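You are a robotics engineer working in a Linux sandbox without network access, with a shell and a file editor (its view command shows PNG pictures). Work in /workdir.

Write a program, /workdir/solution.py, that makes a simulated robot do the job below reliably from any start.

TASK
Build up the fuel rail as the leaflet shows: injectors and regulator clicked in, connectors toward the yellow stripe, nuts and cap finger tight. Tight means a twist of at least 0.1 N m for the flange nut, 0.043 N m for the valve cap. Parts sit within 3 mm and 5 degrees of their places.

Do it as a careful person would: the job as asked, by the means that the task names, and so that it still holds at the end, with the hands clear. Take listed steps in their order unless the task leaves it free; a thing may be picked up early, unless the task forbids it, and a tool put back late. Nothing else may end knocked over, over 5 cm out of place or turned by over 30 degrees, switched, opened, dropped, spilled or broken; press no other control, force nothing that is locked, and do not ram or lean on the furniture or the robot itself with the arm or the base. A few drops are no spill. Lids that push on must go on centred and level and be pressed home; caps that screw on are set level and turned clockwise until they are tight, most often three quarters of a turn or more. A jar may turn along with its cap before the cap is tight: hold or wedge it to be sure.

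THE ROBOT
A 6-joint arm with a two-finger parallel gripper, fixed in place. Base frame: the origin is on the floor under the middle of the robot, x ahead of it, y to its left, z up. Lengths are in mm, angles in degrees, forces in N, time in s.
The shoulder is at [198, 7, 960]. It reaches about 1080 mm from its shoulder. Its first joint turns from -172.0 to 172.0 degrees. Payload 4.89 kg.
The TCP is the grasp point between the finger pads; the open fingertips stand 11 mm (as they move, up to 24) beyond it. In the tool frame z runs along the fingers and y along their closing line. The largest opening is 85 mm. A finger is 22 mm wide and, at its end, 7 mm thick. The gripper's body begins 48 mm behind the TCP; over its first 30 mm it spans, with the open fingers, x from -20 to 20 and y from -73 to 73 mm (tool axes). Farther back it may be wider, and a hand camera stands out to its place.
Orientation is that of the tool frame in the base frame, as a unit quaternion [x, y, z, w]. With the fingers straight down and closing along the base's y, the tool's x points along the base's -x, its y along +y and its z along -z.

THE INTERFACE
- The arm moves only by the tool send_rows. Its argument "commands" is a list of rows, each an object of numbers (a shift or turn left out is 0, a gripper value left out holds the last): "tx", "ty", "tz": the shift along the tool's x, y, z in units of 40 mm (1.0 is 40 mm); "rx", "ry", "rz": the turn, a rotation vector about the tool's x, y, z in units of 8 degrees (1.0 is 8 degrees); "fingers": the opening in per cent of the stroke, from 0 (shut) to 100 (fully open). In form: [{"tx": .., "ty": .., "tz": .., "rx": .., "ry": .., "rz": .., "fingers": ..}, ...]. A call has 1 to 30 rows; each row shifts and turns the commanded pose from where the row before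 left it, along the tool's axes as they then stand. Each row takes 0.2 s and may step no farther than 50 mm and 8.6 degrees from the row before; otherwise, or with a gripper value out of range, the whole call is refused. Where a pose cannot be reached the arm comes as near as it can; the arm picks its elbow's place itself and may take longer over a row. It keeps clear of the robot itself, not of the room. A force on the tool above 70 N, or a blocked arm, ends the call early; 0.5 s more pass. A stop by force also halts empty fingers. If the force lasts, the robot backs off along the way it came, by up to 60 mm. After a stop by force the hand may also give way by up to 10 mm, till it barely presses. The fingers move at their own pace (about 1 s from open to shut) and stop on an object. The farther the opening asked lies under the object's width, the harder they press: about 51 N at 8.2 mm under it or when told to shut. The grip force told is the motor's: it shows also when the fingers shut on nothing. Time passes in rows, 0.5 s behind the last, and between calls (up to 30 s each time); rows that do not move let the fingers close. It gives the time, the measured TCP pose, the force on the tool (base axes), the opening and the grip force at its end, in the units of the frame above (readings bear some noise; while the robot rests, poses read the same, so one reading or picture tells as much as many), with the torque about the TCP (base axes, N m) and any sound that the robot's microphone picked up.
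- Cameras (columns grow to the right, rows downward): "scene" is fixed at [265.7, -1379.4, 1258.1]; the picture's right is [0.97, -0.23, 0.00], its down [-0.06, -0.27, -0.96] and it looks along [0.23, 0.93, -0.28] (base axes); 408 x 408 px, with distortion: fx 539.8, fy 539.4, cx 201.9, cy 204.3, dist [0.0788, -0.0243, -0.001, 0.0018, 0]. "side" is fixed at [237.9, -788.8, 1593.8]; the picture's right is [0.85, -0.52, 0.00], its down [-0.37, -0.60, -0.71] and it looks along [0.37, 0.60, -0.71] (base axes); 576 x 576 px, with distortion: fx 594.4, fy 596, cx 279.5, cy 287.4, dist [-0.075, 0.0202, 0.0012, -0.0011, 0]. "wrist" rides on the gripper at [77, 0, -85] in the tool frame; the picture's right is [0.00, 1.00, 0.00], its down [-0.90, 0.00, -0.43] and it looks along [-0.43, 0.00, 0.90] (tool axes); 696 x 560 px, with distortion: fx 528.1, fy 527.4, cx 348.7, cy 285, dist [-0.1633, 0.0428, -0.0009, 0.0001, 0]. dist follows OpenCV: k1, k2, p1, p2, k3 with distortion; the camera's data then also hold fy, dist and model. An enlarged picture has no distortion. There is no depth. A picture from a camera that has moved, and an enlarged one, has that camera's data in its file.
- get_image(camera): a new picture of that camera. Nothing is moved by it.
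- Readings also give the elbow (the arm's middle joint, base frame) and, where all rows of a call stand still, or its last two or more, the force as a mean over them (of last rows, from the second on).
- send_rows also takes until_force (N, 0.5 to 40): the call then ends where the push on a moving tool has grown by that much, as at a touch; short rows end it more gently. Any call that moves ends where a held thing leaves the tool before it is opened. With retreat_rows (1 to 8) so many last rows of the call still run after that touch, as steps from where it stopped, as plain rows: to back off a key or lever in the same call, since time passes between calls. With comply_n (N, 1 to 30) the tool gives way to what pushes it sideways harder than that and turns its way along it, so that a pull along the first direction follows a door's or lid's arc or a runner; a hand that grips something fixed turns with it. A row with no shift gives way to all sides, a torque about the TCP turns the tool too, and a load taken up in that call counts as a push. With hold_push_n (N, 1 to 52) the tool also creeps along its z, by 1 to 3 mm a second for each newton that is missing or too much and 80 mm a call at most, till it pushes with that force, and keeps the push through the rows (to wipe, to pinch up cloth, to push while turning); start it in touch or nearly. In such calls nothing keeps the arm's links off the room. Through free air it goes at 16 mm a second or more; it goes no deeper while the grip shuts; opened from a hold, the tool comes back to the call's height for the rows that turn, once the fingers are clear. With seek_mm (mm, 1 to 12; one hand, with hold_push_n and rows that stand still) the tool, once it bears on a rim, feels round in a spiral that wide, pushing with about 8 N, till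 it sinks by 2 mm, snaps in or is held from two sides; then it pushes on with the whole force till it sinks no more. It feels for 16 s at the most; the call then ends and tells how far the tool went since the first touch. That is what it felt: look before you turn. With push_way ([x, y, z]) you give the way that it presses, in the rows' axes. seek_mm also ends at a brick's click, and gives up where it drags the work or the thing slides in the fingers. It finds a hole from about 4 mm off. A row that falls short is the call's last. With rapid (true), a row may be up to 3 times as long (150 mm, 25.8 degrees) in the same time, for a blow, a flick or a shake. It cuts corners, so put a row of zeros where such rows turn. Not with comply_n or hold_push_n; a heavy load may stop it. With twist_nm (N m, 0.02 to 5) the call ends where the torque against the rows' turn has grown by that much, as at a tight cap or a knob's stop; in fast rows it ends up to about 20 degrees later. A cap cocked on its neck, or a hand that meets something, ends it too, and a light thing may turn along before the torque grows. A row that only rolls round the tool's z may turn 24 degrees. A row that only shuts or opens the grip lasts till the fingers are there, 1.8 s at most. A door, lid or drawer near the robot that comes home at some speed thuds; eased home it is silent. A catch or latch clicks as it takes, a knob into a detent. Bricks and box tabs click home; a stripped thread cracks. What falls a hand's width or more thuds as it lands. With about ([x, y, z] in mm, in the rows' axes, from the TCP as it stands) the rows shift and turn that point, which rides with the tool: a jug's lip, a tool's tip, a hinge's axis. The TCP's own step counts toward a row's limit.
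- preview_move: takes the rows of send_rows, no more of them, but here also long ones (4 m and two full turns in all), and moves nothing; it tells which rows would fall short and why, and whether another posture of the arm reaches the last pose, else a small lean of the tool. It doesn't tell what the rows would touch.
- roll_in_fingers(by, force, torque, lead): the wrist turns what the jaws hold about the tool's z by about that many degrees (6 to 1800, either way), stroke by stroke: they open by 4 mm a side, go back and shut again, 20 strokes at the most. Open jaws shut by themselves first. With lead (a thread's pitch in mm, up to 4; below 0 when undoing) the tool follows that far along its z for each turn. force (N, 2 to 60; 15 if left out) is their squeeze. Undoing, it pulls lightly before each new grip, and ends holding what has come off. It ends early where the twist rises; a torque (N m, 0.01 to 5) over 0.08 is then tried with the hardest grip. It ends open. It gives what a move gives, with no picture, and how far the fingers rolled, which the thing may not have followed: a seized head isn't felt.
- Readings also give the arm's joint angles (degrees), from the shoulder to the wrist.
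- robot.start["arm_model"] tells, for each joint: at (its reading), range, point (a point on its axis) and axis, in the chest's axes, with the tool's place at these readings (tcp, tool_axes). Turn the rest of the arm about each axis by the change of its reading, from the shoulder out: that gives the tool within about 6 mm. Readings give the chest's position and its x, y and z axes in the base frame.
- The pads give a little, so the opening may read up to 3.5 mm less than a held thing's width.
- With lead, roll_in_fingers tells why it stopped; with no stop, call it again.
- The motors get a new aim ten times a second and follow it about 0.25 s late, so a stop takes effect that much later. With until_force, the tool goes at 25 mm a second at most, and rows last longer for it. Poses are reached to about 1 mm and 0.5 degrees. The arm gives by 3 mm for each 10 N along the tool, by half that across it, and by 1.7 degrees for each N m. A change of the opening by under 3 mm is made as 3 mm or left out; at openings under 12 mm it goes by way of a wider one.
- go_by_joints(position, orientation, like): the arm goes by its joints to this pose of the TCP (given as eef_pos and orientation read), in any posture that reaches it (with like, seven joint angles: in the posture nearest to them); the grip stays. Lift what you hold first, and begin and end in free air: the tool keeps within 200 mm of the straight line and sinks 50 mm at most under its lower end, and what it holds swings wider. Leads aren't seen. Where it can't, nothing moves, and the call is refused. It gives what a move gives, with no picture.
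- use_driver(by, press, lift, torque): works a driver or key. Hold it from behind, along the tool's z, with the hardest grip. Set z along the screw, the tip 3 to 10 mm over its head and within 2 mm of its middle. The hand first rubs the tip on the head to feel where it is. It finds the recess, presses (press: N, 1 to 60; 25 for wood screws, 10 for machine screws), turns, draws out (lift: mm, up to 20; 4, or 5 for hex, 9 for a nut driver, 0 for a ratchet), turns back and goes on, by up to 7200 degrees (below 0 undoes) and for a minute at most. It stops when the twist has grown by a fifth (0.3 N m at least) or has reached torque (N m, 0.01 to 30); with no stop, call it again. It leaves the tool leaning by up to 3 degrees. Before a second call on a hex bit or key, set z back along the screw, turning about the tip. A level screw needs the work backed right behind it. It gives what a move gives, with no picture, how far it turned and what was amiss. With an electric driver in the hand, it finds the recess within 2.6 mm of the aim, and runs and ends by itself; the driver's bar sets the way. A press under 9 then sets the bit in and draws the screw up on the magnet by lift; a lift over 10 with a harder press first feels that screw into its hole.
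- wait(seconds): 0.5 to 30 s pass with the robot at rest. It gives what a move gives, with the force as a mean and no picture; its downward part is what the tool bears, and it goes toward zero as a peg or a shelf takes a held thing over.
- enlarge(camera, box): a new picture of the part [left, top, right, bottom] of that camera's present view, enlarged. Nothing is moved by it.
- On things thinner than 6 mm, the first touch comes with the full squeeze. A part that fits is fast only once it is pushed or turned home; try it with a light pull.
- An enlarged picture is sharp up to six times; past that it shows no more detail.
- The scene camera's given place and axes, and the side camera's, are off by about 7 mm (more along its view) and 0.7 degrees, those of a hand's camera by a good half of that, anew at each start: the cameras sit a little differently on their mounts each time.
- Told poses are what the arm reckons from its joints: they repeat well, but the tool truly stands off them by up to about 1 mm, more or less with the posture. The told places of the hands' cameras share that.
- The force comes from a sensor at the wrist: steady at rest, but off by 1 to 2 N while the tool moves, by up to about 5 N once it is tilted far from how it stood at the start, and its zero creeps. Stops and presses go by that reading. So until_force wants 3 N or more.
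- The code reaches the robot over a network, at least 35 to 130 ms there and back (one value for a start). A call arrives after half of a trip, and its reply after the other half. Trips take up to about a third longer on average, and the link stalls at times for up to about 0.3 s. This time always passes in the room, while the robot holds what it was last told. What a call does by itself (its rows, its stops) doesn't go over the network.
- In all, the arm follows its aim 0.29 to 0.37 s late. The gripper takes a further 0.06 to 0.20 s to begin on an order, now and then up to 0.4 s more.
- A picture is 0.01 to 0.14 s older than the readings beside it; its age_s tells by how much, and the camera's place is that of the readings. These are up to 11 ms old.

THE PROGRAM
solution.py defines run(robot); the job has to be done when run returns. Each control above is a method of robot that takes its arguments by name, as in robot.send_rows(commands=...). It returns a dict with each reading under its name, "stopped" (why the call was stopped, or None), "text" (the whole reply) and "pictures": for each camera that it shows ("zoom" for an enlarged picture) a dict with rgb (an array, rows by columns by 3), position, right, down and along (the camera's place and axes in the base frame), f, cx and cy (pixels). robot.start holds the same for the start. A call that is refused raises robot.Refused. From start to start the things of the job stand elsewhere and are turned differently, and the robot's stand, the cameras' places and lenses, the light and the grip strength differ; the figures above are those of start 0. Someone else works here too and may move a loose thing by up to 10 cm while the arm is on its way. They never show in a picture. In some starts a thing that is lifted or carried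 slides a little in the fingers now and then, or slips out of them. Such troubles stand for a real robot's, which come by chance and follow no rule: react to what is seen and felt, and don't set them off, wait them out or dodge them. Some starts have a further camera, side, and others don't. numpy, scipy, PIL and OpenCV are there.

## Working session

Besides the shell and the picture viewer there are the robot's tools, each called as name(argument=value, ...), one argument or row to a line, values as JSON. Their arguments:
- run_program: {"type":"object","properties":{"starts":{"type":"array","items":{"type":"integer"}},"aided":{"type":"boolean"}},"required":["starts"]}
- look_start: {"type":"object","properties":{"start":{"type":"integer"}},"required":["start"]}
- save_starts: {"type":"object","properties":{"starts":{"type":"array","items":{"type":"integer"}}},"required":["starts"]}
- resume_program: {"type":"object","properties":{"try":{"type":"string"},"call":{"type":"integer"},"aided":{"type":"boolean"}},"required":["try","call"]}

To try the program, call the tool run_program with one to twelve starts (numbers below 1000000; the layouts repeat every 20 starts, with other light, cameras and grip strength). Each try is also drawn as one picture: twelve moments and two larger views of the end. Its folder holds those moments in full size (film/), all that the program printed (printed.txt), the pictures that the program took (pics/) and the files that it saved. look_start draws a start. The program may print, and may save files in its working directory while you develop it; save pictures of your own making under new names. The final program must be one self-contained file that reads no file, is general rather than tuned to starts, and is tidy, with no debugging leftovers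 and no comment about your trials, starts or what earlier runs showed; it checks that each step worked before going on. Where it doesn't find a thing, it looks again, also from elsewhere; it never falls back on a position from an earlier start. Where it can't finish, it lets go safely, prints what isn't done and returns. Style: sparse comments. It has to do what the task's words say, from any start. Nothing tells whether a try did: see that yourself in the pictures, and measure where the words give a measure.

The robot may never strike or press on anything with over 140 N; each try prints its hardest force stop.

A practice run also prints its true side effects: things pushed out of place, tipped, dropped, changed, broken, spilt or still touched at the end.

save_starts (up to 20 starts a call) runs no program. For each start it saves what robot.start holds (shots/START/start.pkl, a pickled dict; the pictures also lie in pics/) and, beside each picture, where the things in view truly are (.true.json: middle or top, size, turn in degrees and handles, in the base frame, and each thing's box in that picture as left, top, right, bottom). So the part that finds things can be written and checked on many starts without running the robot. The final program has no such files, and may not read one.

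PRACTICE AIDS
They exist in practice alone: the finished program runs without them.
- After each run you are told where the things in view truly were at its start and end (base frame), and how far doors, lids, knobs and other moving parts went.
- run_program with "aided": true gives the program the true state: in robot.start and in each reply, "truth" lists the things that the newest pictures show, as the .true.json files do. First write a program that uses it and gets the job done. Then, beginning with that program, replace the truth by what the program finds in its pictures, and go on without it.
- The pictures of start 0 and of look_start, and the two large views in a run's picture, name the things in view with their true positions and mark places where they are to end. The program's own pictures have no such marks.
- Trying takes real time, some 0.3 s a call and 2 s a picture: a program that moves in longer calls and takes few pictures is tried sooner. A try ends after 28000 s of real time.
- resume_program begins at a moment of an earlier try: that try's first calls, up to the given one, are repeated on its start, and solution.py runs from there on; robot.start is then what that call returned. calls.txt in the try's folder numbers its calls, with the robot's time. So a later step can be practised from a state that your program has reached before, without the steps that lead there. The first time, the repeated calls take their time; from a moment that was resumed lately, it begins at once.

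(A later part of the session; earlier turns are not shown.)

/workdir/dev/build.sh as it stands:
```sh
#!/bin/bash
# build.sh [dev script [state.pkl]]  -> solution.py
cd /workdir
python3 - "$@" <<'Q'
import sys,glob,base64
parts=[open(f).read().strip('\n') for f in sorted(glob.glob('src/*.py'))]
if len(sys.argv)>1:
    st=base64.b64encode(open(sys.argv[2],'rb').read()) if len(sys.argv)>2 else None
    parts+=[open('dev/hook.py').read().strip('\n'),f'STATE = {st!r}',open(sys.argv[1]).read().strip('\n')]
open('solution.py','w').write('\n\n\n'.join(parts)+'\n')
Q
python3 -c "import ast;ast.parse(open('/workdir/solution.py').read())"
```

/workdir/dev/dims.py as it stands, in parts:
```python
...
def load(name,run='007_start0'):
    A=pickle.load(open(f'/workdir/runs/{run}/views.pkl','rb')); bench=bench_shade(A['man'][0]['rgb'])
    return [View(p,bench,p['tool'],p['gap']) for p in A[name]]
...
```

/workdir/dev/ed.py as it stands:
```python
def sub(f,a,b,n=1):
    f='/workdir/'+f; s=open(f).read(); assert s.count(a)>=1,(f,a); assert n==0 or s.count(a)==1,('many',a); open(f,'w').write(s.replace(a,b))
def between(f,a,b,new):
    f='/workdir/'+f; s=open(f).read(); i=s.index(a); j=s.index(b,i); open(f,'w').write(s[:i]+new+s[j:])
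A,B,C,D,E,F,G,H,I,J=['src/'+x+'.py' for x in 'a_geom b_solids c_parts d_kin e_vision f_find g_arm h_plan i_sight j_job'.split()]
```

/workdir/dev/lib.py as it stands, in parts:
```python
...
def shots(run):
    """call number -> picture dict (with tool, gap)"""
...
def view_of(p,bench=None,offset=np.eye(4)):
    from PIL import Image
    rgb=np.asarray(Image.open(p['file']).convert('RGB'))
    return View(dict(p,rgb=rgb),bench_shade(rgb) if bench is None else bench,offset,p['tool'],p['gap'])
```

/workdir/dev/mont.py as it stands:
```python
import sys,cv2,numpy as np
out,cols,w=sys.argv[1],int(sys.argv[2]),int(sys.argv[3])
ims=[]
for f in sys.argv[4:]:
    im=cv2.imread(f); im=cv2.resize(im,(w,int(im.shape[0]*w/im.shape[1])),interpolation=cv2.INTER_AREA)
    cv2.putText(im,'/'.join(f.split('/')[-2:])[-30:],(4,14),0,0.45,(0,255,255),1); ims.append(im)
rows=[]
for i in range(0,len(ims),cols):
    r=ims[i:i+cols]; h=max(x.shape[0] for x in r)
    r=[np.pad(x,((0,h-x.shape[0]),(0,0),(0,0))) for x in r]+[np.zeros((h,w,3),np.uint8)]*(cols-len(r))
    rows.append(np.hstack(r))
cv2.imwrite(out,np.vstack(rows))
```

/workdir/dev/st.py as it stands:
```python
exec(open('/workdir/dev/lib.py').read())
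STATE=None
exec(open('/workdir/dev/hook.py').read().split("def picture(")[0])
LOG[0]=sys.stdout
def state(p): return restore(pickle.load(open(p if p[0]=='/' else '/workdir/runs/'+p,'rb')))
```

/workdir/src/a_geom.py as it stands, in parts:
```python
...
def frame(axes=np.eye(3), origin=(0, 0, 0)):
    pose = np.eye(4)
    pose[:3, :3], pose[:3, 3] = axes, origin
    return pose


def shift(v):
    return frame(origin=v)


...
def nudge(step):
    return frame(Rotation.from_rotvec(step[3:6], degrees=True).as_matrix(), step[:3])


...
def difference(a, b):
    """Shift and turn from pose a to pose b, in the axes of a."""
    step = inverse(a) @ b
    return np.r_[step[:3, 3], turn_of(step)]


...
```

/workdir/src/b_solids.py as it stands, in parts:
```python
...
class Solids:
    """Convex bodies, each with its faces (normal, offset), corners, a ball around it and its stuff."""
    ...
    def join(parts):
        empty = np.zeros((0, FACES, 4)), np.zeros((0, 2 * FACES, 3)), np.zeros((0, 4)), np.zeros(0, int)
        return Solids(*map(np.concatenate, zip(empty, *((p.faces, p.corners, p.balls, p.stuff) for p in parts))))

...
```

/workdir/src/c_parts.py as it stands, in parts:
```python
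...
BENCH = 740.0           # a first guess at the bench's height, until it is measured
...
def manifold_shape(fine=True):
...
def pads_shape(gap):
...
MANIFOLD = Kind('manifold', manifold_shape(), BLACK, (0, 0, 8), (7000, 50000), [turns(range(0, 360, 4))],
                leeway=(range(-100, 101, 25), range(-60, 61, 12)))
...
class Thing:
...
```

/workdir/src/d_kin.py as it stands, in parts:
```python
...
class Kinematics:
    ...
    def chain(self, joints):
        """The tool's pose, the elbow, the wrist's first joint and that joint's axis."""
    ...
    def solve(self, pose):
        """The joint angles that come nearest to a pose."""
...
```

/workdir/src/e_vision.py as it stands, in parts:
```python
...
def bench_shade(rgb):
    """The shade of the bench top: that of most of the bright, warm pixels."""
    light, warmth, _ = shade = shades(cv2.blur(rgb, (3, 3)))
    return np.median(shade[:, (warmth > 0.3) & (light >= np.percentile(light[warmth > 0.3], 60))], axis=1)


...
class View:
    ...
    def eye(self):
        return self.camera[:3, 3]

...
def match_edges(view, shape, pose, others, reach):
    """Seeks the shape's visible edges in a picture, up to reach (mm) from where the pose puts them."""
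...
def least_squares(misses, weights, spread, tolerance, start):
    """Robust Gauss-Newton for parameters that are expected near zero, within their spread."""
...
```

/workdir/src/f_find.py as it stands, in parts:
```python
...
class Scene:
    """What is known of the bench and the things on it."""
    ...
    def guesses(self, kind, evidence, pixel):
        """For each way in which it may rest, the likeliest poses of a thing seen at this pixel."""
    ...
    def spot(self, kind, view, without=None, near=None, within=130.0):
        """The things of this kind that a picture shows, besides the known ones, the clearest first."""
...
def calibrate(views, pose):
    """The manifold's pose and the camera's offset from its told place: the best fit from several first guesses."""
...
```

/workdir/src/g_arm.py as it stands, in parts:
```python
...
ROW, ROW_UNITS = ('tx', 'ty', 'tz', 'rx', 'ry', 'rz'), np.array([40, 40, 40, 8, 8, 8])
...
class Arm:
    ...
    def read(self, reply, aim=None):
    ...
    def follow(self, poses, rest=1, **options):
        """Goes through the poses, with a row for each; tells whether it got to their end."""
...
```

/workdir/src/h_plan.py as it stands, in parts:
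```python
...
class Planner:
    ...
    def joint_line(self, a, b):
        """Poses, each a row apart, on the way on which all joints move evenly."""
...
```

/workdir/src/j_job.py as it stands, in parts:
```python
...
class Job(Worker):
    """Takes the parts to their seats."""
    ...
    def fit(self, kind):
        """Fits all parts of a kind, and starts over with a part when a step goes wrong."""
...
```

View /tmp/a.png

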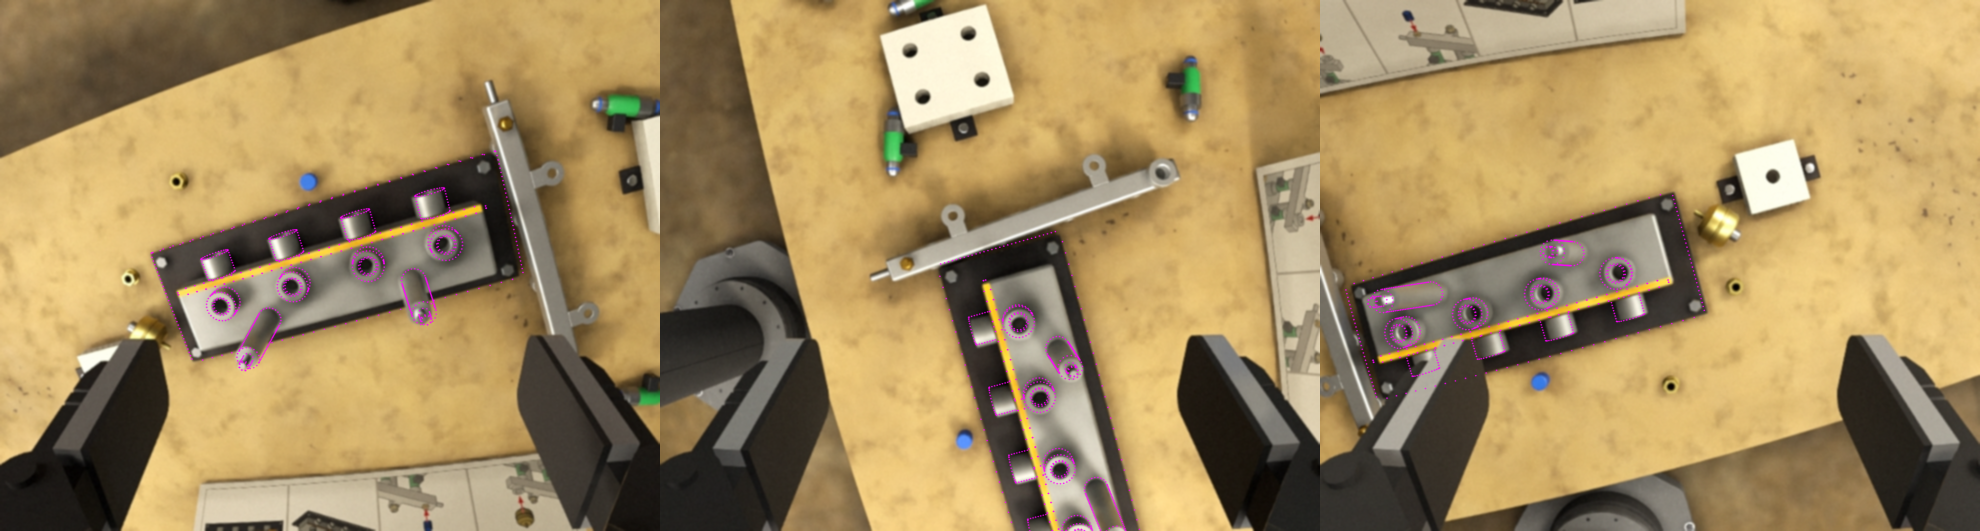

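```bash
cd /workdir && python3 - <<'E'
exec(open('dev/ed.py').read())
between(F,"def calibrate(views, pose):","    return Thing(MANIFOLD, pose @ nudge(x[6:])",'''def calibrate(views, pose):
    """The manifold's pose and the camera's offset from its told place: the best fit from several first guesses."""
    manifold, offset = fit_camera(views, pose, np.eye(4), 12)
    level = shift((BENCH - manifold.pose[2, 3]) * Z) @ manifold.pose
    fits = [fit_camera(views, level @ shift(move), offset, 3) for move in (0 * X, 4 * X, -4 * X, 4 * Y, -4 * Y)]
    manifold, offset = max([(manifold, offset), *fits], key=lambda fit: fit[0].quality)
    for view in views:
        view.camera = view.told @ offset
    return manifold, offset


def fit_camera(views, pose, offset, rough):
    """Fits the manifold's pose and the camera's offset to the edges of the manifold and the finger pads."""
    outlines, pads, nothing = manifold_shape(fine=False), pads_shape(views[0].gap), Solids.join([])
    x, spread = np.r_[difference(np.eye(4), offset), np.zeros(6)], np.array([5, 5, 5, 0.6, 0.6, 0.6, 30, 30, 30, 0.01, 0.01, 10])
    for reach in (r for r in (12, 8, 5, 3, 2, 1.2, 0.7, 0.5) if r <= rough):
        for view in views:
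            view.camera = view.told @ nudge(x[:6])
        shape = MANIFOLD.shape if reach < 2.5 else outlines
        matches = [match_edges(view, shape, pose @ nudge(x[6:]), view.hand, reach) for view in views]
        fingers = [match_edges(view, pads, view.tool, nothing, min(reach, 5)) for view in views]

        def misses(x):
            offset, manifold = nudge(x[:6]), pose @ nudge(x[6:])
            return np.concatenate([m.misses(manifold, m.view.told @ offset) for m in matches]
                                  + [m.misses(m.view.tool, m.view.told @ offset) for m in fingers])

        weights = np.concatenate([m.weights for m in matches] + [6 * m.weights for m in fingers])
        x = least_squares(misses, weights, spread, max(0.2, reach / 3), x)
    for view in views:
        view.camera = view.told @ nudge(x[:6])
''')
E
grep -n "def nudge" -A4 src/a_geom.py; grep -n "def difference" -A4 src/a_geom.py; nproc
cat > dev/t_cal.py <<'E'
exec(open('/workdir/dev/lib.py').read())
import glob,os,time
from PIL import Image
for run in sorted(os.path.basename(r) for p in sys.argv[1:] for r in glob.glob('/workdir/runs/'+p)):
    S=shots(run); ns=list(S); sc=Scene()
    for k in range(6):
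        bench=bench_shade(np.asarray(Image.open(S[ns[k]]['file']).convert('RGB')))
        f=sc.spot(MANIFOLD,view_of(S[ns[k]],bench))
        if f and f[0].quality>0.2: break
    views=[view_of(S[n],bench) for n in ns[k+1:k+4]]
    pose=(sc.spot(MANIFOLD,views[0])+f)[0].pose
    m0,o0=fit_camera(views,pose,np.eye(4),12); t0=time.process_time()
    m,off=calibrate(views,pose)
    print(run,k,'q %.2f %.2f -> %.2f'%(f[0].quality,m0.quality,m.quality),m.pose[:3,3],difference(m0.pose,m.pose)[:3],np.abs(difference(o0,off)).max().round(2),'%.1fs'%(time.process_time()-t0),flush=True)
E
(OMP_NUM_THREADS=1 timeout 550 python3 dev/t_cal.py '024*' > /tmp/c1.txt 2>&1 &  OMP_NUM_THREADS=1 timeout 550 python3 dev/t_cal.py '025*' > /tmp/c2.txt 2>&1; wait); cat /tmp/c1.txt /tmp/c2.txt
```

```text
48:def nudge(step):
49-    return frame(Rotation.from_rotvec(step[3:6], degrees=True).as_matrix(), step[:3])
50-
51-
52-def inverse(pose):
73:def difference(a, b):
74-    """Shift and turn from pose a to pose b, in the axes of a."""
75-    step = inverse(a) @ b
76-    return np.r_[step[:3, 3], turn_of(step)]
77-
2
024_start21 0 q 0.54 0.66 -> 0.66 [610.2  -20.28 737.79] [ 0.01 -0.07  0.08] 0.02 2.3s
024_start23 0 q 0.67 0.72 -> 0.72 [ 417.04 -445.96  739.06] [ 0. -0. -0.] 0.0 2.2s
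024_start28 0 q 0.35 0.73 -> 0.73 [609.99 -68.86 738.51] [0. 0. 0.] 0.0 2.2s
024_start30 0 q 0.40 0.73 -> 0.73 [559.93 -69.71 738.44] [0. 0. 0.] 0.0 2.1s
024_start31 0 q 0.53 0.73 -> 0.73 [ 609.48 -119.55  739.21] [0. 0. 0.] 0.0 2.1s
024_start32 0 q 0.60 0.75 -> 0.75 [ 760.61 -169.56  739.47] [0. 0. 0.] 0.0 2.2s
024_start33 0 q 0.33 0.75 -> 0.75 [ 660.61 -221.57  739.58] [ 0.01  0.   -0.03] 0.0 2.2s
024_start34 0 q 0.31 0.66 -> 0.66 [ 276.03 -586.49  738.69] [-0.  0. -0.] 0.0 2.1s
024_start35 0 q 0.71 0.73 -> 0.73 [610.48 -20.51 738.71] [-0.  0.  0.] 0.0 2.2s
024_start36 0 q 0.60 0.75 -> 0.75 [709.49 130.01 738.66] [ 0. -0.  0.] 0.0 2.3s
024_start37 0 q 0.65 0.74 -> 0.74 [ 760.36 -220.67  738.7 ] [0. 0. 0.] 0.0 2.2s
024_start38 0 q 0.33 0.69 -> 0.69 [ 660.5  -120.29  738.4 ] [0. 0. 0.] 0.0 2.2s
025_start0 0 q 0.32 0.67 -> 0.67 [ 611.   -172.08  739.02] [-0.  0.  0.] 0.0 2.2s
025_start1 0 q 0.69 0.78 -> 0.78 [609.95 -20.21 739.16] [-0.01  0.    0.02] 0.0 2.2s
025_start10 0 q 0.51 0.70 -> 0.70 [559.85 -70.53 738.27] [ 0.    0.   -0.01] 0.0 2.1s
025_start2 0 q 0.69 0.71 -> 0.71 [ 560.43 -120.32  739.34] [0. 0. 0.] 0.0 2.0s
025_start25 0 q 0.61 0.74 -> 0.74 [ 558.48 -119.62  739.03] [-0.   -0.    0.03] 0.0 2.2s
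025_start27 0 q 0.43 0.76 -> 0.76 [660.86  79.49 738.82] [0. 0. 0.] 0.0 2.1s
025_start3 0 q 0.50 0.75 -> 0.75 [ 418.67 -445.71  739.  ] [ 0.04 -0.17  0.03] 0.06 2.2s
025_start5 0 q 0.64 0.70 -> 0.70 [ 560.43 -120.47  739.05] [0. 0. 0.] 0.0 2.1s
025_start7 0 q 0.52 0.74 -> 0.74 [659.62  79.09 738.45] [-0. -0.  0.] 0.0 2.1s
025_start9 0 q 0.56 0.41 -> 0.69 [ 659.44 -170.06  738.28] [ 3.03  0.14 -5.35] 0.2 2.2s
```

```bash
cd /workdir && python3 dev/sum.py 025_start3 | tail -14 | cut -c1-200; n=$(grep -n "hand does not get to the flange nut" runs/025_start3/log.txt | head -1 | cut -d: -f1); awk -v n=$n 'NR<n && /## checkpoint/{s=NR} {a[NR]=$0} END{for(i=s-8;i<=s+22;i++)print a[i]}' runs/025_start3/log.txt | cut -c1-300; cat src/d_kin.py
```

```text
240 rai w22 35/0>mani !!Trouble the rail is not where it was
243 rai w22 0/0>mani scan(rai.58) left0.3/0.7 ver(q0.49 z0.2)
265 nut w13 0/0>mani thud !!Trouble the flange nut is not in the fingers
277 nut w13 0/0>mani scan(nut.96) PUSH left0.3/8.2 ver(q0.93 z0.9) rolled 2162
313 nut w18 15/61>bench loc315(q0.93 1mm 30d) loc318(q0.84 0mm 21d) left0.1/1.1
333 nut w15 44/60>bench !!Trouble the hand does not get to the flange nut
406 nut w15 44/60>bench !!Trouble the hand does not get to the flange nut
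478 nut w15 44/60>bench !!Trouble the hand does not get to the flange nut
550 nut w15 44/60>bench !!Trouble the hand does not get to the flange nut
622 nut w15 44/60>bench !!Trouble the hand does not get to the flange nut
694 nut w15 44/60>bench !!Trouble the hand does not get to the flange nut
766 nut w15 44/60>bench !!Trouble the hand does not get to the flange nut
838 nut w15 44/60>bench !!Trouble the hand does not get to the flange nut
910 nut w15 44/60>bench !!Trouble the hand does not get to the flange nut
328 899.6 rows commands=2 -> [105.9, -643.9, 773.1] F [-0.8, -1.5, -3.5] gap 17.6 40.5  | 
329 900.9 rows commands=3 -> [105.0, -644.1, 766.0] F [0.6, -1.5, -1.7] gap 17.6 40.5  | 
  above [-0.43 -0.34  3.11] lean 61.3
330 902.1 rows commands=2 until_force=8 -> [105.4, -643.9, 764.0] F [0.1, -2.0, -1.2] gap 17.6 40.8 STOP | stopped in row 2: touch
331 903.7 wait seconds=1.0 -> [105.4, -643.9, 764.0] F [0.2, -1.8, -1.6] gap 17.6 40.2  | 
  left [-0.03 -0.14  1.11]
332 905.0 rows commands=[31.7] -> [105.4, -643.9, 764.0] F [0.4, -1.6, -2.0] gap 31.2 0.0  | 
333 906.6 rows commands=5 -> [69.7, -609.3, 791.2] F [0.5, -1.9, -2.7] gap 31.2 0.2  | out of reach, approached as far as the arm can: row 4 (row 4: the arm would meet the robot's body; short by 13.0 mm and 0.0 degrees)
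## checkpoint 333
  plan flange nut w 15 at [19.71 11.38 15.52] leans 44 60 open 29 29 manifold [300.   -60.    10.05] 0.6s
  plan flange nut w 15 at [19.71 11.38 15.52] leans 44 60 open 29 29 manifold [300.   -60.    10.05] 0.6s
334 908.8 rows commands=7 -> [70.2, -610.2, 791.1] F [0.5, -1.8, -1.7] gap 31.2 0.1  | out of reach, approached as far as the arm can: row 1 (row 1: the arm would meet the robot's body; short by 12.0 mm and 7.0 degrees)
335 909.9 rows commands=7 -> [70.2, -610.2, 791.1] F [0.1, -1.8, -1.9] gap 31.2 0.0  | out of reach, approached as far as the arm can: row 1 (row 1: the arm would meet the robot's body; short by 12.0 mm and 7.0 degrees)
336 910.9 rows commands=7 -> [70.2, -610.2, 791.1] F [0.3, -1.9, -1.5] gap 31.2 0.0  | out of reach, approached as far as the arm can: row 1 (row 1: the arm would meet the robot's body; short by 12.0 mm and 7.0 degrees)
337 911.9 rows commands=7 -> [70.2, -610.2, 791.1] F [0.3, -1.8, -1.8] gap 31.2 0.0  | out of reach, approached as far as the arm can: row 1 (row 1: the arm would meet the robot's body; short by 15.0 mm and 6.0 degrees)
338 912.8 rows commands=7 -> [70.2, -610.2, 791.1] F [0.4, -1.7, -1.7] gap 31.2 0.0  | out of reach, approached as far as the arm can: row 1 (row 1: the arm would meet the robot's body; short by 15.0 mm and 6.0 degrees)
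339 913.8 rows commands=7 -> [70.2, -610.2, 791.1] F [0.4, -1.3, -1.8] gap 31.2 0.0  | out of reach, approached as far as the arm can: row 1 (row 1: the arm would meet the robot's body; short by 15.0 mm and 6.0 degrees)
340 914.8 rows commands=10 -> [70.2, -610.2, 791.1] F [0.1, -1.7, -1.7] gap 31.2 0.1  | out of reach, approached as far as the arm can: row 1 (row 1: the arm would meet the robot's body; short by 17.0 mm and 6.0 degrees)
341 915.8 rows commands=10 -> [70.2, -610.2, 791.1] F [0.0, -1.7, -1.8] gap 31.2 0.0  | out of reach, approached as far as the arm can: row 1 (row 1: the arm would meet the robot's body; short by 17.0 mm and 6.0 degrees)
342 916.7 rows commands=10 -> [70.2, -610.2, 791.1] F [0.3, -1.7, -1.9] gap 31.2 0.0  | out of reach, approached as far as the arm can: row 1 (row 1: the arm would meet the robot's body; short by 17.0 mm and 6.0 degrees)
343 918.3 rows commands=[29.0] -> [70.2, -610.2, 791.1] F [0.3, -1.9, -1.8] gap 28.3 0.0  | 
344 919.5 rows commands=24 -> [70.2, -610.2, 791.1] F [0.2, -2.1, -2.1] gap 28.3 0.1  | out of reach, approached as far as the arm can: row 1 (row 1: the arm would meet the robot's body; short by 33.0 mm and 0.0 degrees)
345 920.5 rows commands=24 -> [70.2, -610.2, 791.1] F [0.2, -2.0, -1.8] gap 28.3 0.2  | out of reach, approached as far as the arm can: row 1 (row 1: the arm would meet the robot's body; short by 33.0 mm and 0.0 degrees)
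346 921.6 rows commands=24 -> [70.2, -610.2, 791.1] F [0.2, -1.7, -1.9] gap 28.3 0.1  | out of reach, approached as far as the arm can: row 1 (row 1: the arm would meet the robot's body; short by 33.0 mm and 0.0 degrees)
  plan flange nut w 15 at [19.71 11.38 15.52] leans 44 60 open 29 29 manifold [300.   -60.    10.05] 0.6s
347 923.4 rows commands=7 -> [70.2, -610.2, 791.1] F [0.2, -1.9, -1.9] gap 28.3 0.1  | out of reach, approached as far as the arm can: row 1 (row 1: the arm would meet the robot's body; short by 12.0 mm and 7.0 degrees)
348 924.3 rows commands=7 -> [70.2, -610.2, 791.1] F [0.1, -1.7, -2.2] gap 28.3 0.1  | out of reach, approached as far as the arm can: row 1 (row 1: the arm would meet the robot's body; short by 12.0 mm and 7.0 degrees)
349 925.3 rows commands=7 -> [70.2, -610.2, 791.1] F [0.2, -1.5, -2.2] gap 28.3 0.1  | out of reach, approached as far as the arm can: row 1 (row 1: the arm would meet the robot's body; short by 12.0 mm and 7.0 degrees)
350 926.2 rows commands=7 -> [70.2, -610.2, 791.1] F [0.3, -1.6, -1.8] gap 28.3 0.0  | out of reach, approached as far as the arm can: row 1 (row 1: the arm would meet the robot's body; short by 15.0 mm and 6.0 degrees)
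351 927.2 rows commands=7 -> [70.2, -610.2, 791.1] F [0.4, -1.9, -1.8] gap 28.3 0.1  | out of reach, approached as far as the arm can: row 1 (row 1: the arm would meet the robot's body; short by 15.0 mm and 6.0 degrees)
352 928.2 rows commands=7 -> [70.2, -610.2, 791.1] F [0.1, -1.4, -2.0] gap 28.3 0.0  | out of reach, approached as far as the arm can: row 1 (row 1: the arm would meet the robot's body; short by 15.0 mm and 6.0 degrees)
# ---------------------------------------------------------------- the arm

class Kinematics:
    """The six joints, in the posture with the elbow up and the wrist bent down."""

    def __init__(self, start):
        model = start['arm_model']
        point, axis = np.array(model['point']), np.array(model['axis'])
        self.limits = np.delete(np.array(model['range'], float), 2, axis=0)
        self.limits[2] += 16, -10  # the elbow is neither stretched nor folded
        self.base = np.array(start['chest position']) + point[0]
        flat = point - np.outer(point @ axis[1], axis[1])
        self.upper, self.fore = norm(flat[3] - flat[2]), norm(flat[4] - flat[3])
        self.hand = float((model['tcp'] - point[5]) @ axis[6])
        self.wrist = float((point[4] - model['tcp']) @ axis[5])
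        self.aside = float((model['tcp'] - point[0] - self.hand * axis[6]) @ axis[1])

    def chain(self, joints):
        """The tool's pose, the elbow, the wrist's first joint and that joint's axis."""
        pan, lift, bend, nod, swing, roll = np.radians(joints)
        out, side = heading(joints[0]), heading(joints[0] + 90)
        elbow = self.base + self.upper * (np.sin(lift) * out + np.cos(lift) * Z)
        wrist = elbow + self.fore * (np.sin(lift + bend) * out + np.cos(lift + bend) * Z)
        pitch = lift + bend - nod
        link = np.cos(pitch) * out - np.sin(pitch) * Z
        z = -(np.sin(pitch) * out + np.cos(pitch) * Z) * np.sin(swing) + side * np.cos(swing)
        x = -link * np.cos(roll) - np.cross(z, link) * np.sin(roll)
        origin = wrist + self.aside * side + self.wrist * link + self.hand * z
        return frame(np.column_stack([x, np.cross(z, x), z]), origin), elbow, wrist, side

    def pose(self, joints):
        return self.chain(joints)[0]

    def solve(self, pose):
        """The joint angles that come nearest to a pose."""
        x, z = pose[:3, 0], pose[:3, 2]
        centre = pose[:3, 3] - self.hand * z - self.base
        pan = bearing(centre) - np.degrees(np.arcsin(self.aside / max(norm(centre[:2]), self.aside)))
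        out, side = heading(pan), heading(pan + 90)
        swing = np.arccos(np.clip(z @ side, -1, 1))
        pitch = np.arctan2(-z @ out, -z[2])
        link = np.cos(pitch) * out - np.sin(pitch) * Z
        wrist = centre - self.wrist * link
        r, h = wrist @ out, wrist[2]
        cosine = np.clip((r * r + h * h - self.upper ** 2 - self.fore ** 2) / (2 * self.upper * self.fore), -1, 1)
        bend = np.arccos(cosine)
        lift = np.arctan2(r, h) - np.arctan2(self.fore * np.sin(bend), self.upper + self.fore * cosine)
        roll = np.arctan2(-x @ np.cross(z, link), -x @ link)
        return np.r_[pan, np.degrees([lift, bend, lift + bend - pitch, swing, roll])]

    def reaches(self, pose, spare=4.0):
        """Whether a pose is in easy reach, with some degrees to spare at each joint."""
        joints, centre = self.solve(pose), pose[:3, 3] - self.hand * pose[:3, 2] - self.base
        return (norm(centre[:2]) > 2 * self.aside and abs(joints[4] - 90) < 65
                and np.all(joints > self.limits[:, 0] + spare) and np.all(joints < self.limits[:, 1] - spare))

    def links(self, joints):
        """Points along the middle of the forearm and the wrist."""
        pose, elbow, wrist, side = self.chain(joints)
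        second = wrist + self.aside * side
        third = pose[:3, 3] - self.hand * pose[:3, 2]
        rods = [(elbow, wrist, 10), (wrist - 15 * side, second, 5), (second - 15 * unit(third - second), third, 4),
                (third - 15 * pose[:3, 2], third + 40 * pose[:3, 2], 3)]
        return np.vstack([np.linspace(*rod) for rod in rods])
```

```bash
cd /workdir && for d in runs/02[1-5]*; do n=$(grep -c "out of reach" $d/log.txt); [ $n -gt 0 ] && echo "$d $n" && grep "out of reach" $d/log.txt | sed -E 's/^([0-9]+) .*-> (\[[^]]*\]).*\(row [0-9]+: ([^;]*);.*/\1 \2 \3/' | awk '{k=$5 $6 $7 $8 $9 $10; if(k!=p||$1>q+3)print "   "$0; p=k; q=$1}' | head -6 | cut -c1-150; done; grep -n "arm_model" -r start0/*.json start0/pics/*.json 2>/dev/null | head -2; python3 - <<'E'
import pickle,glob
s=pickle.load(open(sorted(glob.glob('/workdir/shots/*/start.pkl'))[0],'rb')); print(s['arm_model'])
E
```

```text
runs/024_start30 1
   39 [546.2, -494.8, 823.3] joint 3 at its end (1 is at the shoulder)
runs/025_start25 1
   231 [496.4, -663.4, 824.5] joint 3 at its end (1 is at the shoulder)
runs/025_start3 653
   325 [109.8, -656.4, 844.8] the arm would meet the robot's body
   333 [69.7, -609.3, 791.2] the arm would meet the robot's body
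runs/025_start9 12
   32 [5.7, -507.3, 1231.9] the arm would meet the robot's body
   67 [-87.5, -618.0, 1217.7] the arm would meet the robot's body
{'at': [-87.08, -5.24, 0.0, 106.28, 101.08, 90.01, -87.08], 'range': [[-170.0, 170.0], [-95.0, 112.0], [0.0, 0.0], [2.0, 164.0], [-66.0, 273.0], [-170.0, 170.0], [-175.0, 175.0]], 'point': [[60.0, 0.0, 0.0], [197.8, 7.0, 0.0], [197.8, 7.0, 0.0], [65.0, 39.1, 423.2], [84.6, -345.1, 348.2], [211.4, -338.6, 348.2], [216.5, -438.6, 248.3]], 'axis': [[0.0, 0.0, 1.0], [0.9987, 0.0509, 0.0], [0.0, 0.0, 0.0], [0.9987, 0.0509, 0.0], [-0.9987, -0.0509, 0.0], [-0.0509, 0.9987, -0.0008], [-0.0002, -0.0008, -1.0]], 'slides': [False, False, False, False, False, False, False], 'tcp': [216.5, -438.7, 106.2], 'tool_axes': [[-1.0, 0.0, 0.0002], [0.0, 1.0, -0.0008], [-0.0002, -0.0008, -1.0]]}
```

View /workdir/runs/025_start3/film.png

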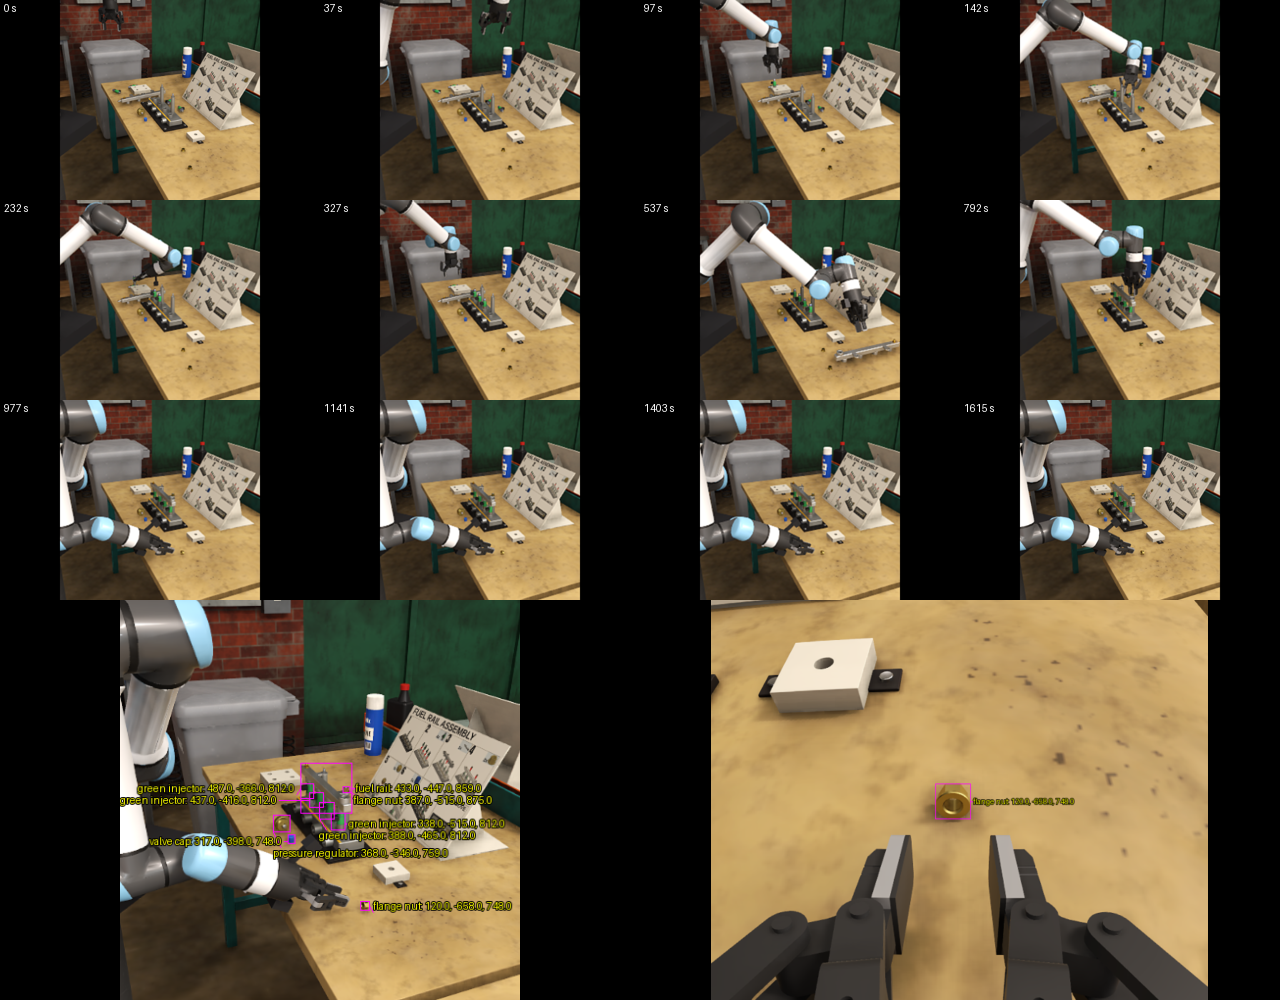

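```bash
cd /workdir && cat > dev/t_body.py <<'E'
exec(open('/workdir/dev/st.py').read())
import glob
j=state('025_start3/state_406.pkl'); k=j.planner.kinematics
print(k.base,k.upper,k.fore,k.hand,k.wrist,k.aside)
def show(p):
    q=k.solve(p); _,e,w,s=k.chain(q); print(p[:3,3].round(),q.round(),'elbow',e.round(),'wrist',w.round(),'2nd',(w+k.aside*s).round(),'3rd',(p[:3,3]-k.hand*p[:3,2]).round())
show(j.arm.aim)
print('start9')
for n,p in shots('025_start9').items():
    if p['tool'][0,3]<310: print(n,end=' '); show(p['tool'])
pans=[]
for d in sorted(glob.glob('/workdir/runs/02[1-5]*')):
    S=pickle.load(open(d+'/shots.pkl','rb'))
    for n,p in S.items():
        t=frame(Rotation.from_quat(p['orientation']).as_matrix(),p['eef_pos']); pans.append((k.solve(t)[0],d.split('/')[-1],n,t))
pans.sort(key=lambda p:p[0])
for p in pans[:22]+pans[-3:]: print(p[1],p[2],end=' '); show(p[3])
E
python3 dev/t_body.py; sed -n '/^32[2-7] /p' runs/025_start3/log.txt | cut -c1-260; sed -n '/^6[6-9] /p' runs/025_start9/log.txt | cut -c1-260
```

```text
[ 60.   -0.1 959.9] 425.0041011872593 391.9661183698778 242.02924 100.04423999999996 134.02456889303517
[  70. -610.  791.] [-123.   45.  125.  188.   31.  113.] elbow [-103. -250. 1262.] wrist [-143. -311.  877.] 2nd [ -30. -384.  877.] 3rd [ -82. -464.  909.]
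start9
27 [ 186. -499. 1231.] [-88.  20.  50.  45.  96. -10.] elbow [  64. -146. 1359.] wrist [  76. -514. 1492.] 2nd [ 210. -510. 1492.] 3rd [ 213. -601. 1450.]
30 [ 299.  457. 1232.] [ 50.  20.  50.  44.  95. -13.] elbow [ 156.  113. 1358.] wrist [ 395.  394. 1492.] 2nd [ 292.  481. 1492.] 3rd [ 351.  550. 1449.]
36 [  -3. -476. 1217.] [-108.   12.   64.   54.  101.   10.] elbow [  34.  -81. 1376.] wrist [ -84. -442. 1475.] 2nd [  44. -483. 1475.] 3rd [  15. -572. 1439.]
40 [  -5.  508. 1231.] [ 85.  19.  51.  46.  95. -12.] elbow [  73.  140. 1361.] wrist [ 108.  508. 1492.] 2nd [ -25.  520. 1492.] 3rd [ -16.  611. 1450.]
62 [ 226. -585. 1220.] [-85.  24.  47.  61.  95.  -6.] elbow [  75. -171. 1349.] wrist [ 107. -540. 1476.] 2nd [ 240. -529. 1476.] 3rd [ 249. -627. 1458.]
78 [  19.  613. 1221.] [ 81.  26.  44.  57.  89. -19.] elbow [  90.  183. 1342.] wrist [ 148.  546. 1479.] 2nd [  16.  567. 1479.] 3rd [  32.  664. 1457.]
025_start3 327 [ 106. -644.  777.] [-117.   50.  119.  197.   33.  123.] elbow [ -90. -290. 1232.] wrist [-123. -355.  847.] 2nd [  -4. -417.  847.] 3rd [ -45. -495.  894.]
024_start34 311 [ -35. -813.  830.] [-113.   63.   39.   83.   66. -126.] elbow [ -89. -348. 1154.] wrist [-240. -700. 1072.] 2nd [-117. -753. 1072.] 3rd [-155. -840. 1039.]
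021_start14 295 [ -35. -815.  831.] [-113.   64.   37.   82.   67. -125.] elbow [ -89. -351. 1147.] wrist [-239. -706. 1073.] 2nd [-116. -758. 1073.] 3rd [-153. -845. 1040.]
023_start3 250 [ 116. -736.  797.] [-111.   66.   49.   59.   42.  117.] elbow [ -79. -362. 1134.] wrist [-206. -695.  970.] 2nd [ -81. -743.  970.] 3rd [-101. -796.  887.]
021_start14 301 [ 106. -813.  803.] [-111.   64.   52.   84.   36.   52.] elbow [ -75. -357. 1148.] wrist [-199. -687.  976.] 2nd [ -74. -734.  976.] 3rd [-104. -814.  924.]
021_start14 302 [ 106. -813.  803.] [-111.   64.   52.   84.   36.   52.] elbow [ -75. -357. 1148.] wrist [-199. -687.  976.] 2nd [ -74. -734.  976.] 3rd [-104. -814.  924.]
024_start34 317 [ 108. -813.  802.] [-111.   64.   53.   85.   36.   53.] elbow [ -74. -356. 1149.] wrist [-197. -685.  975.] 2nd [ -72. -732.  975.] 3rd [-102. -812.  924.]
024_start34 318 [ 108. -813.  802.] [-111.   64.   53.   85.   36.   53.] elbow [ -74. -356. 1149.] wrist [-197. -685.  975.] 2nd [ -72. -732.  975.] 3rd [-102. -812.  924.]
021_start14 260 [  50. -611.  866.] [-110.   32.   89.  101.   75.   38.] elbow [ -16. -212. 1320.] wrist [-130. -529. 1119.] 2nd [  -4. -575. 1119.] 3rd [ -35. -663. 1086.]
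024_start34 10 [  11. -854. 1170.] [-108.   46.   27.   85.   68.  119.] elbow [ -36. -289. 1256.] wrist [-155. -646. 1369.] 2nd [ -28. -688. 1369.] 3rd [ -59. -781. 1390.]
024_start34 11 [  11. -854. 1170.] [-108.   46.   27.   85.   68.  119.] elbow [ -36. -289. 1256.] wrist [-155. -646. 1369.] 2nd [ -28. -688. 1369.] 3rd [ -59. -781. 1390.]
024_start34 12 [  11. -854. 1170.] [-108.   46.   27.   85.   68.  119.] elbow [ -36. -289. 1256.] wrist [-155. -646. 1369.] 2nd [ -28. -688. 1369.] 3rd [ -59. -781. 1390.]
024_start34 13 [  11. -854. 1170.] [-108.   46.   27.   85.   68.  119.] elbow [ -36. -289. 1256.] wrist [-155. -646. 1369.] 2nd [ -28. -688. 1369.] 3rd [ -59. -781. 1390.]
024_start34 14 [  11. -854. 1170.] [-108.   46.   27.   85.   68.  119.] elbow [ -36. -289. 1256.] wrist [-155. -646. 1369.] 2nd [ -28. -688. 1369.] 3rd [ -59. -781. 1390.]
021_start14 10 [  12. -855. 1169.] [-108.   46.   27.   85.   68.  119.] elbow [ -37. -292. 1253.] wrist [-155. -648. 1368.] 2nd [ -28. -690. 1368.] 3rd [ -58. -783. 1389.]
021_start14 11 [  12. -855. 1169.] [-108.   46.   27.   85.   68.  119.] elbow [ -37. -292. 1253.] wrist [-155. -648. 1368.] 2nd [ -28. -690. 1368.] 3rd [ -58. -783. 1389.]
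021_start14 12 [  12. -855. 1169.] [-108.   46.   27.   85.   68.  119.] elbow [ -37. -292. 1253.] wrist [-155. -648. 1368.] 2nd [ -28. -690. 1368.] 3rd [ -58. -783. 1389.]
021_start14 13 [  12. -855. 1169.] [-108.   46.   27.   85.   68.  119.] elbow [ -37. -292. 1253.] wrist [-155. -648. 1368.] 2nd [ -28. -690. 1368.] 3rd [ -58. -783. 1389.]
021_start14 14 [  12. -855. 1169.] [-108.   46.   27.   85.   68.  119.] elbow [ -37. -292. 1253.] wrist [-155. -648. 1368.] 2nd [ -28. -690. 1368.] 3rd [ -58. -783. 1389.]
025_start9 36 [  -3. -476. 1217.] [-108.   12.   64.   54.  101.   10.] elbow [  34.  -81. 1376.] wrist [ -84. -442. 1475.] 2nd [  44. -483. 1475.] 3rd [  15. -572. 1439.]
023_start3 288 [ 179. -738.  789.] [-105.   58.   62.   85.   45.  134.] elbow [ -34. -349. 1183.] wrist [-122. -676.  985.] 2nd [   7. -711.  985.] 3rd [ -14. -789.  927.]
023_start3 259 [ 102. -720. 1050.] [-105.   22.   84.  119.   69.  122.] elbow [  20. -155. 1354.] wrist [ -74. -520. 1246.] 2nd [  55. -553. 1246.] 3rd [  31. -647. 1269.]
025_start9 30 [ 299.  457. 1232.] [ 50.  20.  50.  44.  95. -13.] elbow [ 156.  113. 1358.] wrist [ 395.  394. 1492.] 2nd [ 292.  481. 1492.] 3rd [ 351.  550. 1449.]
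025_start9 78 [  19.  613. 1221.] [ 81.  26.  44.  57.  89. -19.] elbow [  90.  183. 1342.] wrist [ 148.  546. 1479.] 2nd [  16.  567. 1479.] 3rd [  32.  664. 1457.]
025_start9 40 [  -5.  508. 1231.] [ 85.  19.  51.  46.  95. -12.] elbow [  73.  140. 1361.] wrist [ 108.  508. 1492.] 2nd [ -25.  520. 1492.] 3rd [ -16.  611. 1450.]
322 885.9 rows commands=[0.0] -> [172.1, -640.2, 768.9] F [0.6, 0.8, -0.1] gap 17.6 40.8  | 
323 887.5 rows commands=4 -> [172.2, -640.0, 808.6] F [0.9, -0.3, -1.4] gap 17.6 41.0  | 
324 894.4 rows commands=30 -> [119.4, -673.9, 827.4] F [-0.3, -1.7, -2.1] gap 17.6 40.6  | 
325 896.5 rows commands=13 -> [109.8, -656.4, 844.8] F [0.4, -1.8, -2.1] gap 17.6 40.5  | out of reach, approached as far as the arm can: row 7 (row 7: the arm would meet the robot's body; short by 3.0 mm and 4.0 degrees)
326 898.3 rows commands=5 -> [106.5, -643.6, 776.9] F [0.4, -2.3, -2.1] gap 17.6 40.5  | 
66 181.8 rows commands=30 -> [416.4, -520.6, 1219.0] F [0.2, -1.4, 0.0] gap 85.0 0.1  | 
67 185.0 rows commands=14 -> [-87.5, -618.0, 1217.7] F [0.3, -1.3, 1.0] gap 85.0 0.1  | out of reach, approached as far as the arm can: row 13 (row 13: the arm would meet the robot's body; short by 16.0 mm and 2.0 degrees)
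68 186.7 rows commands=2 -> [-88.1, -618.3, 1218.6] F [0.1, -1.4, 1.1] gap 85.0 0.1  | out of reach, approached as far as the arm can: row 1 (row 1: the arm would meet the robot's body; short by 14.0 mm and 1.0 degrees)
69 187.6 rows commands=2 -> [-90.5, -618.2, 1218.5] F [0.4, -1.1, 1.5] gap 85.0 0.1  | out of reach, approached as far as the arm can: row 1 (row 1: the arm would meet the robot's body; short by 13.0 mm and 1.0 degrees)
```

```bash
cd /workdir && python3 dev/mont.py /tmp/m.jpg 4 450 runs/025_start9/film/*  2>/dev/null; ls runs/025_start9/film
```

```text
00_0s.png
01_12s.png
02_30s.png
03_46s.png
04_59s.png
05_77s.png
06_103s.png
07_124s.png
08_144s.png
09_164s.png
10_185s.png
11_206s.png
```

View /tmp/m.jpg

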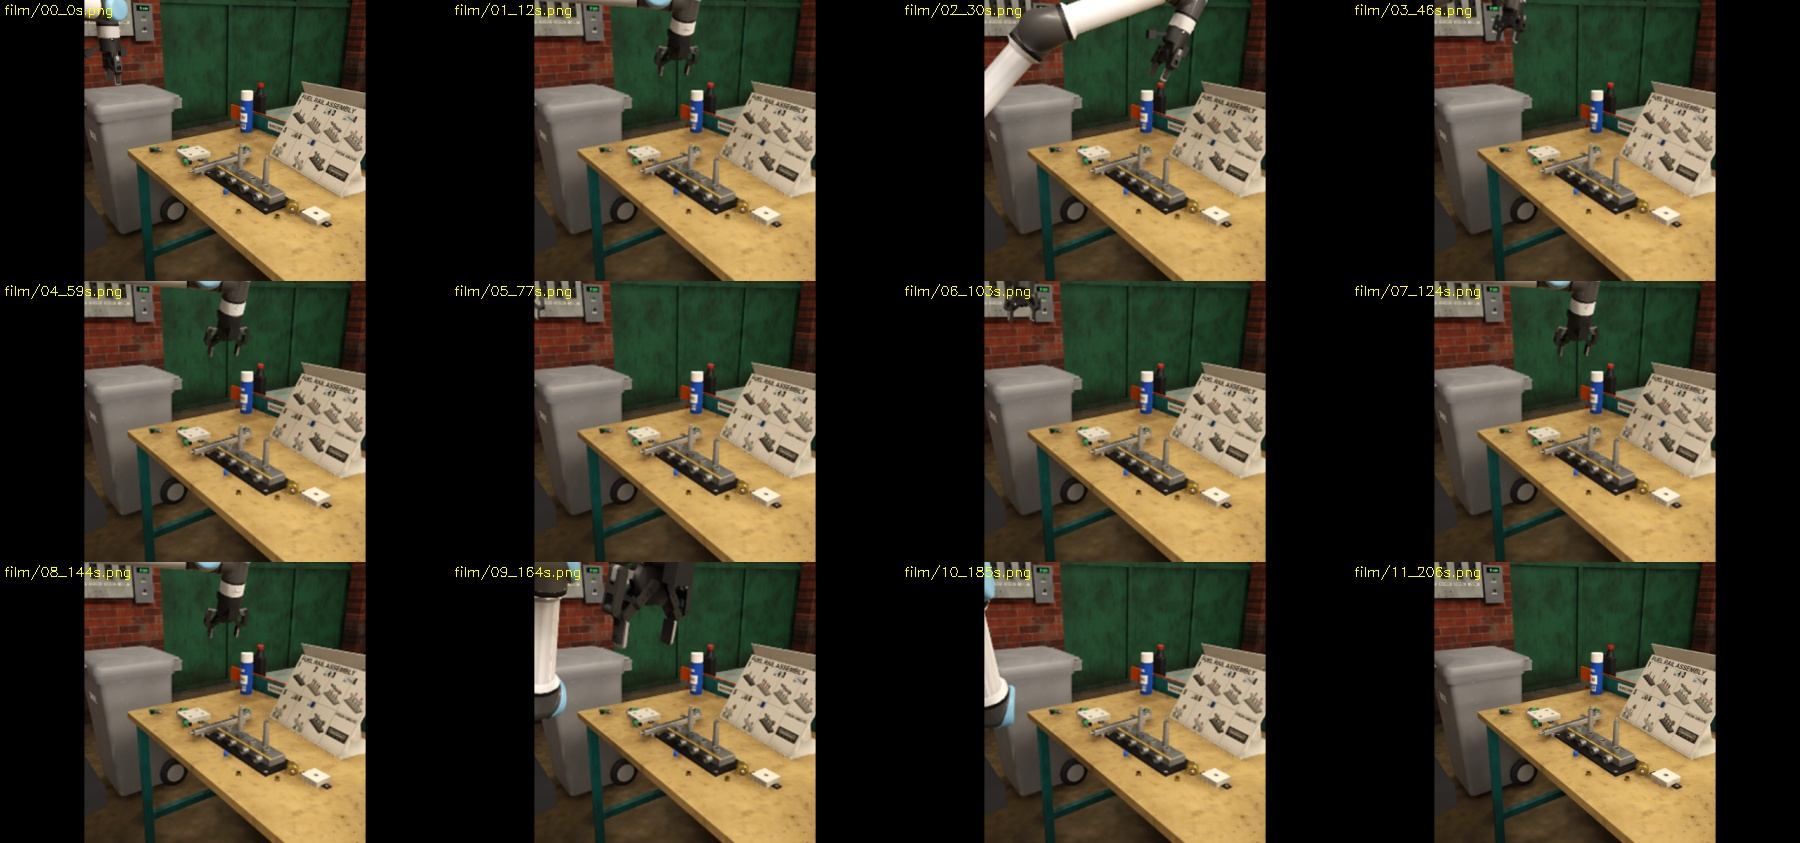

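```bash
cd /workdir && cat > dev/x_probe.py <<'E'
def run(robot):
    job = Job(robot); k = job.planner.kinematics; arm = job.arm
    def preview(qs):
        poses = [k.pose(q) for q in qs]
        rows = [dict(zip(ROW, (difference(a, b) / ROW_UNITS).tolist())) for a, b in zip([arm.aim] + poses, poses)]
        return robot.preview_move(commands=rows)
    q0 = k.solve(arm.aim); out = open('probe.txt', 'w'); first = True
    for sign in (-1, 1):
        if sign > 0:
            q1 = q0.copy(); q1[0] = 70; q1[5] = 0; arm.follow(job.planner.joint_line(arm.aim, k.pose(q1))); q0 = k.solve(arm.aim)
        for lift, bend, nod, swing in ((-20, 110, 90, 90), (0, 90, 90, 90), (0, 130, 130, 90), (20, 50, 45, 95), (20, 90, 110, 90), (20, 125, 145, 90), (45, 30, 75, 90), (45, 70, 115, 90), (45, 125, 188, 31), (45, 125, 170, 90), (65, 40, 105, 90), (65, 90, 155, 90)):
            q = np.array([sign * 85, lift, bend, nod, swing, 0.])
            qs = list(np.linspace(q0, q, 7)[1:]) + [q + [sign * 3.3 * i, 0, 0, 0, 0, 0] for i in range(1, 25)]
            try: r = preview(qs)
            except robot.Refused as e: print(q, 'refused', e, file=out); continue
            if first: print({a: b for a, b in r.items()}, file=out); first = False
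            print(q, r['text'][:400].replace('\n', ' | '), file=out, flush=True)
E
dev/build.sh dev/x_probe.py
```

```text
(no output)
```

run_program(
  starts=[0],
)

```text
start 0: the program ran to its end; ended at 9 s after 26 calls; force stops 0; side effects: none; picture: runs/026_start0/film.png
truly, at the start (base frame, mm): fuel rail middle [582.0, 102.0, 763.0], turned -11.0 degrees; green injector middle [664.0, 11.0, 753.0], turned 86.0 degrees; green injector middle [506.0, -239.0, 749.0], turned -16.0 degrees; green injector middle [812.0, 228.0, 749.0], turned 16.0 degrees; green injector middle [499.0, -116.0, 749.0], turned -40.0 degrees; flange nut middle [729.0, -248.0, 745.0], turned 107.0 degrees; flange nut middle [752.0, -479.0, 745.0], turned 52.0 degrees; pressure regulator middle [610.0, -404.0, 759.0], turned 149.0 degrees; valve cap middle [792.0, -400.0, 748.0], turned -31.0 degrees
truly, at the end (base frame, mm): fuel rail middle [582.0, 102.0, 763.0], turned -11.0 degrees; green injector middle [664.0, 11.0, 753.0], turned 86.0 degrees; green injector middle [506.0, -239.0, 749.0], turned -16.0 degrees; green injector middle [812.0, 228.0, 749.0], turned 16.0 degrees; green injector middle [499.0, -116.0, 749.0], turned -40.0 degrees; flange nut middle [729.0, -248.0, 745.0], turned 107.0 degrees; flange nut middle [752.0, -479.0, 745.0], turned 52.0 degrees; pressure regulator middle [610.0, -404.0, 759.0], turned 149.0 degrees; valve cap middle [792.0, -400.0, 748.0], turned -31.0 degrees
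```

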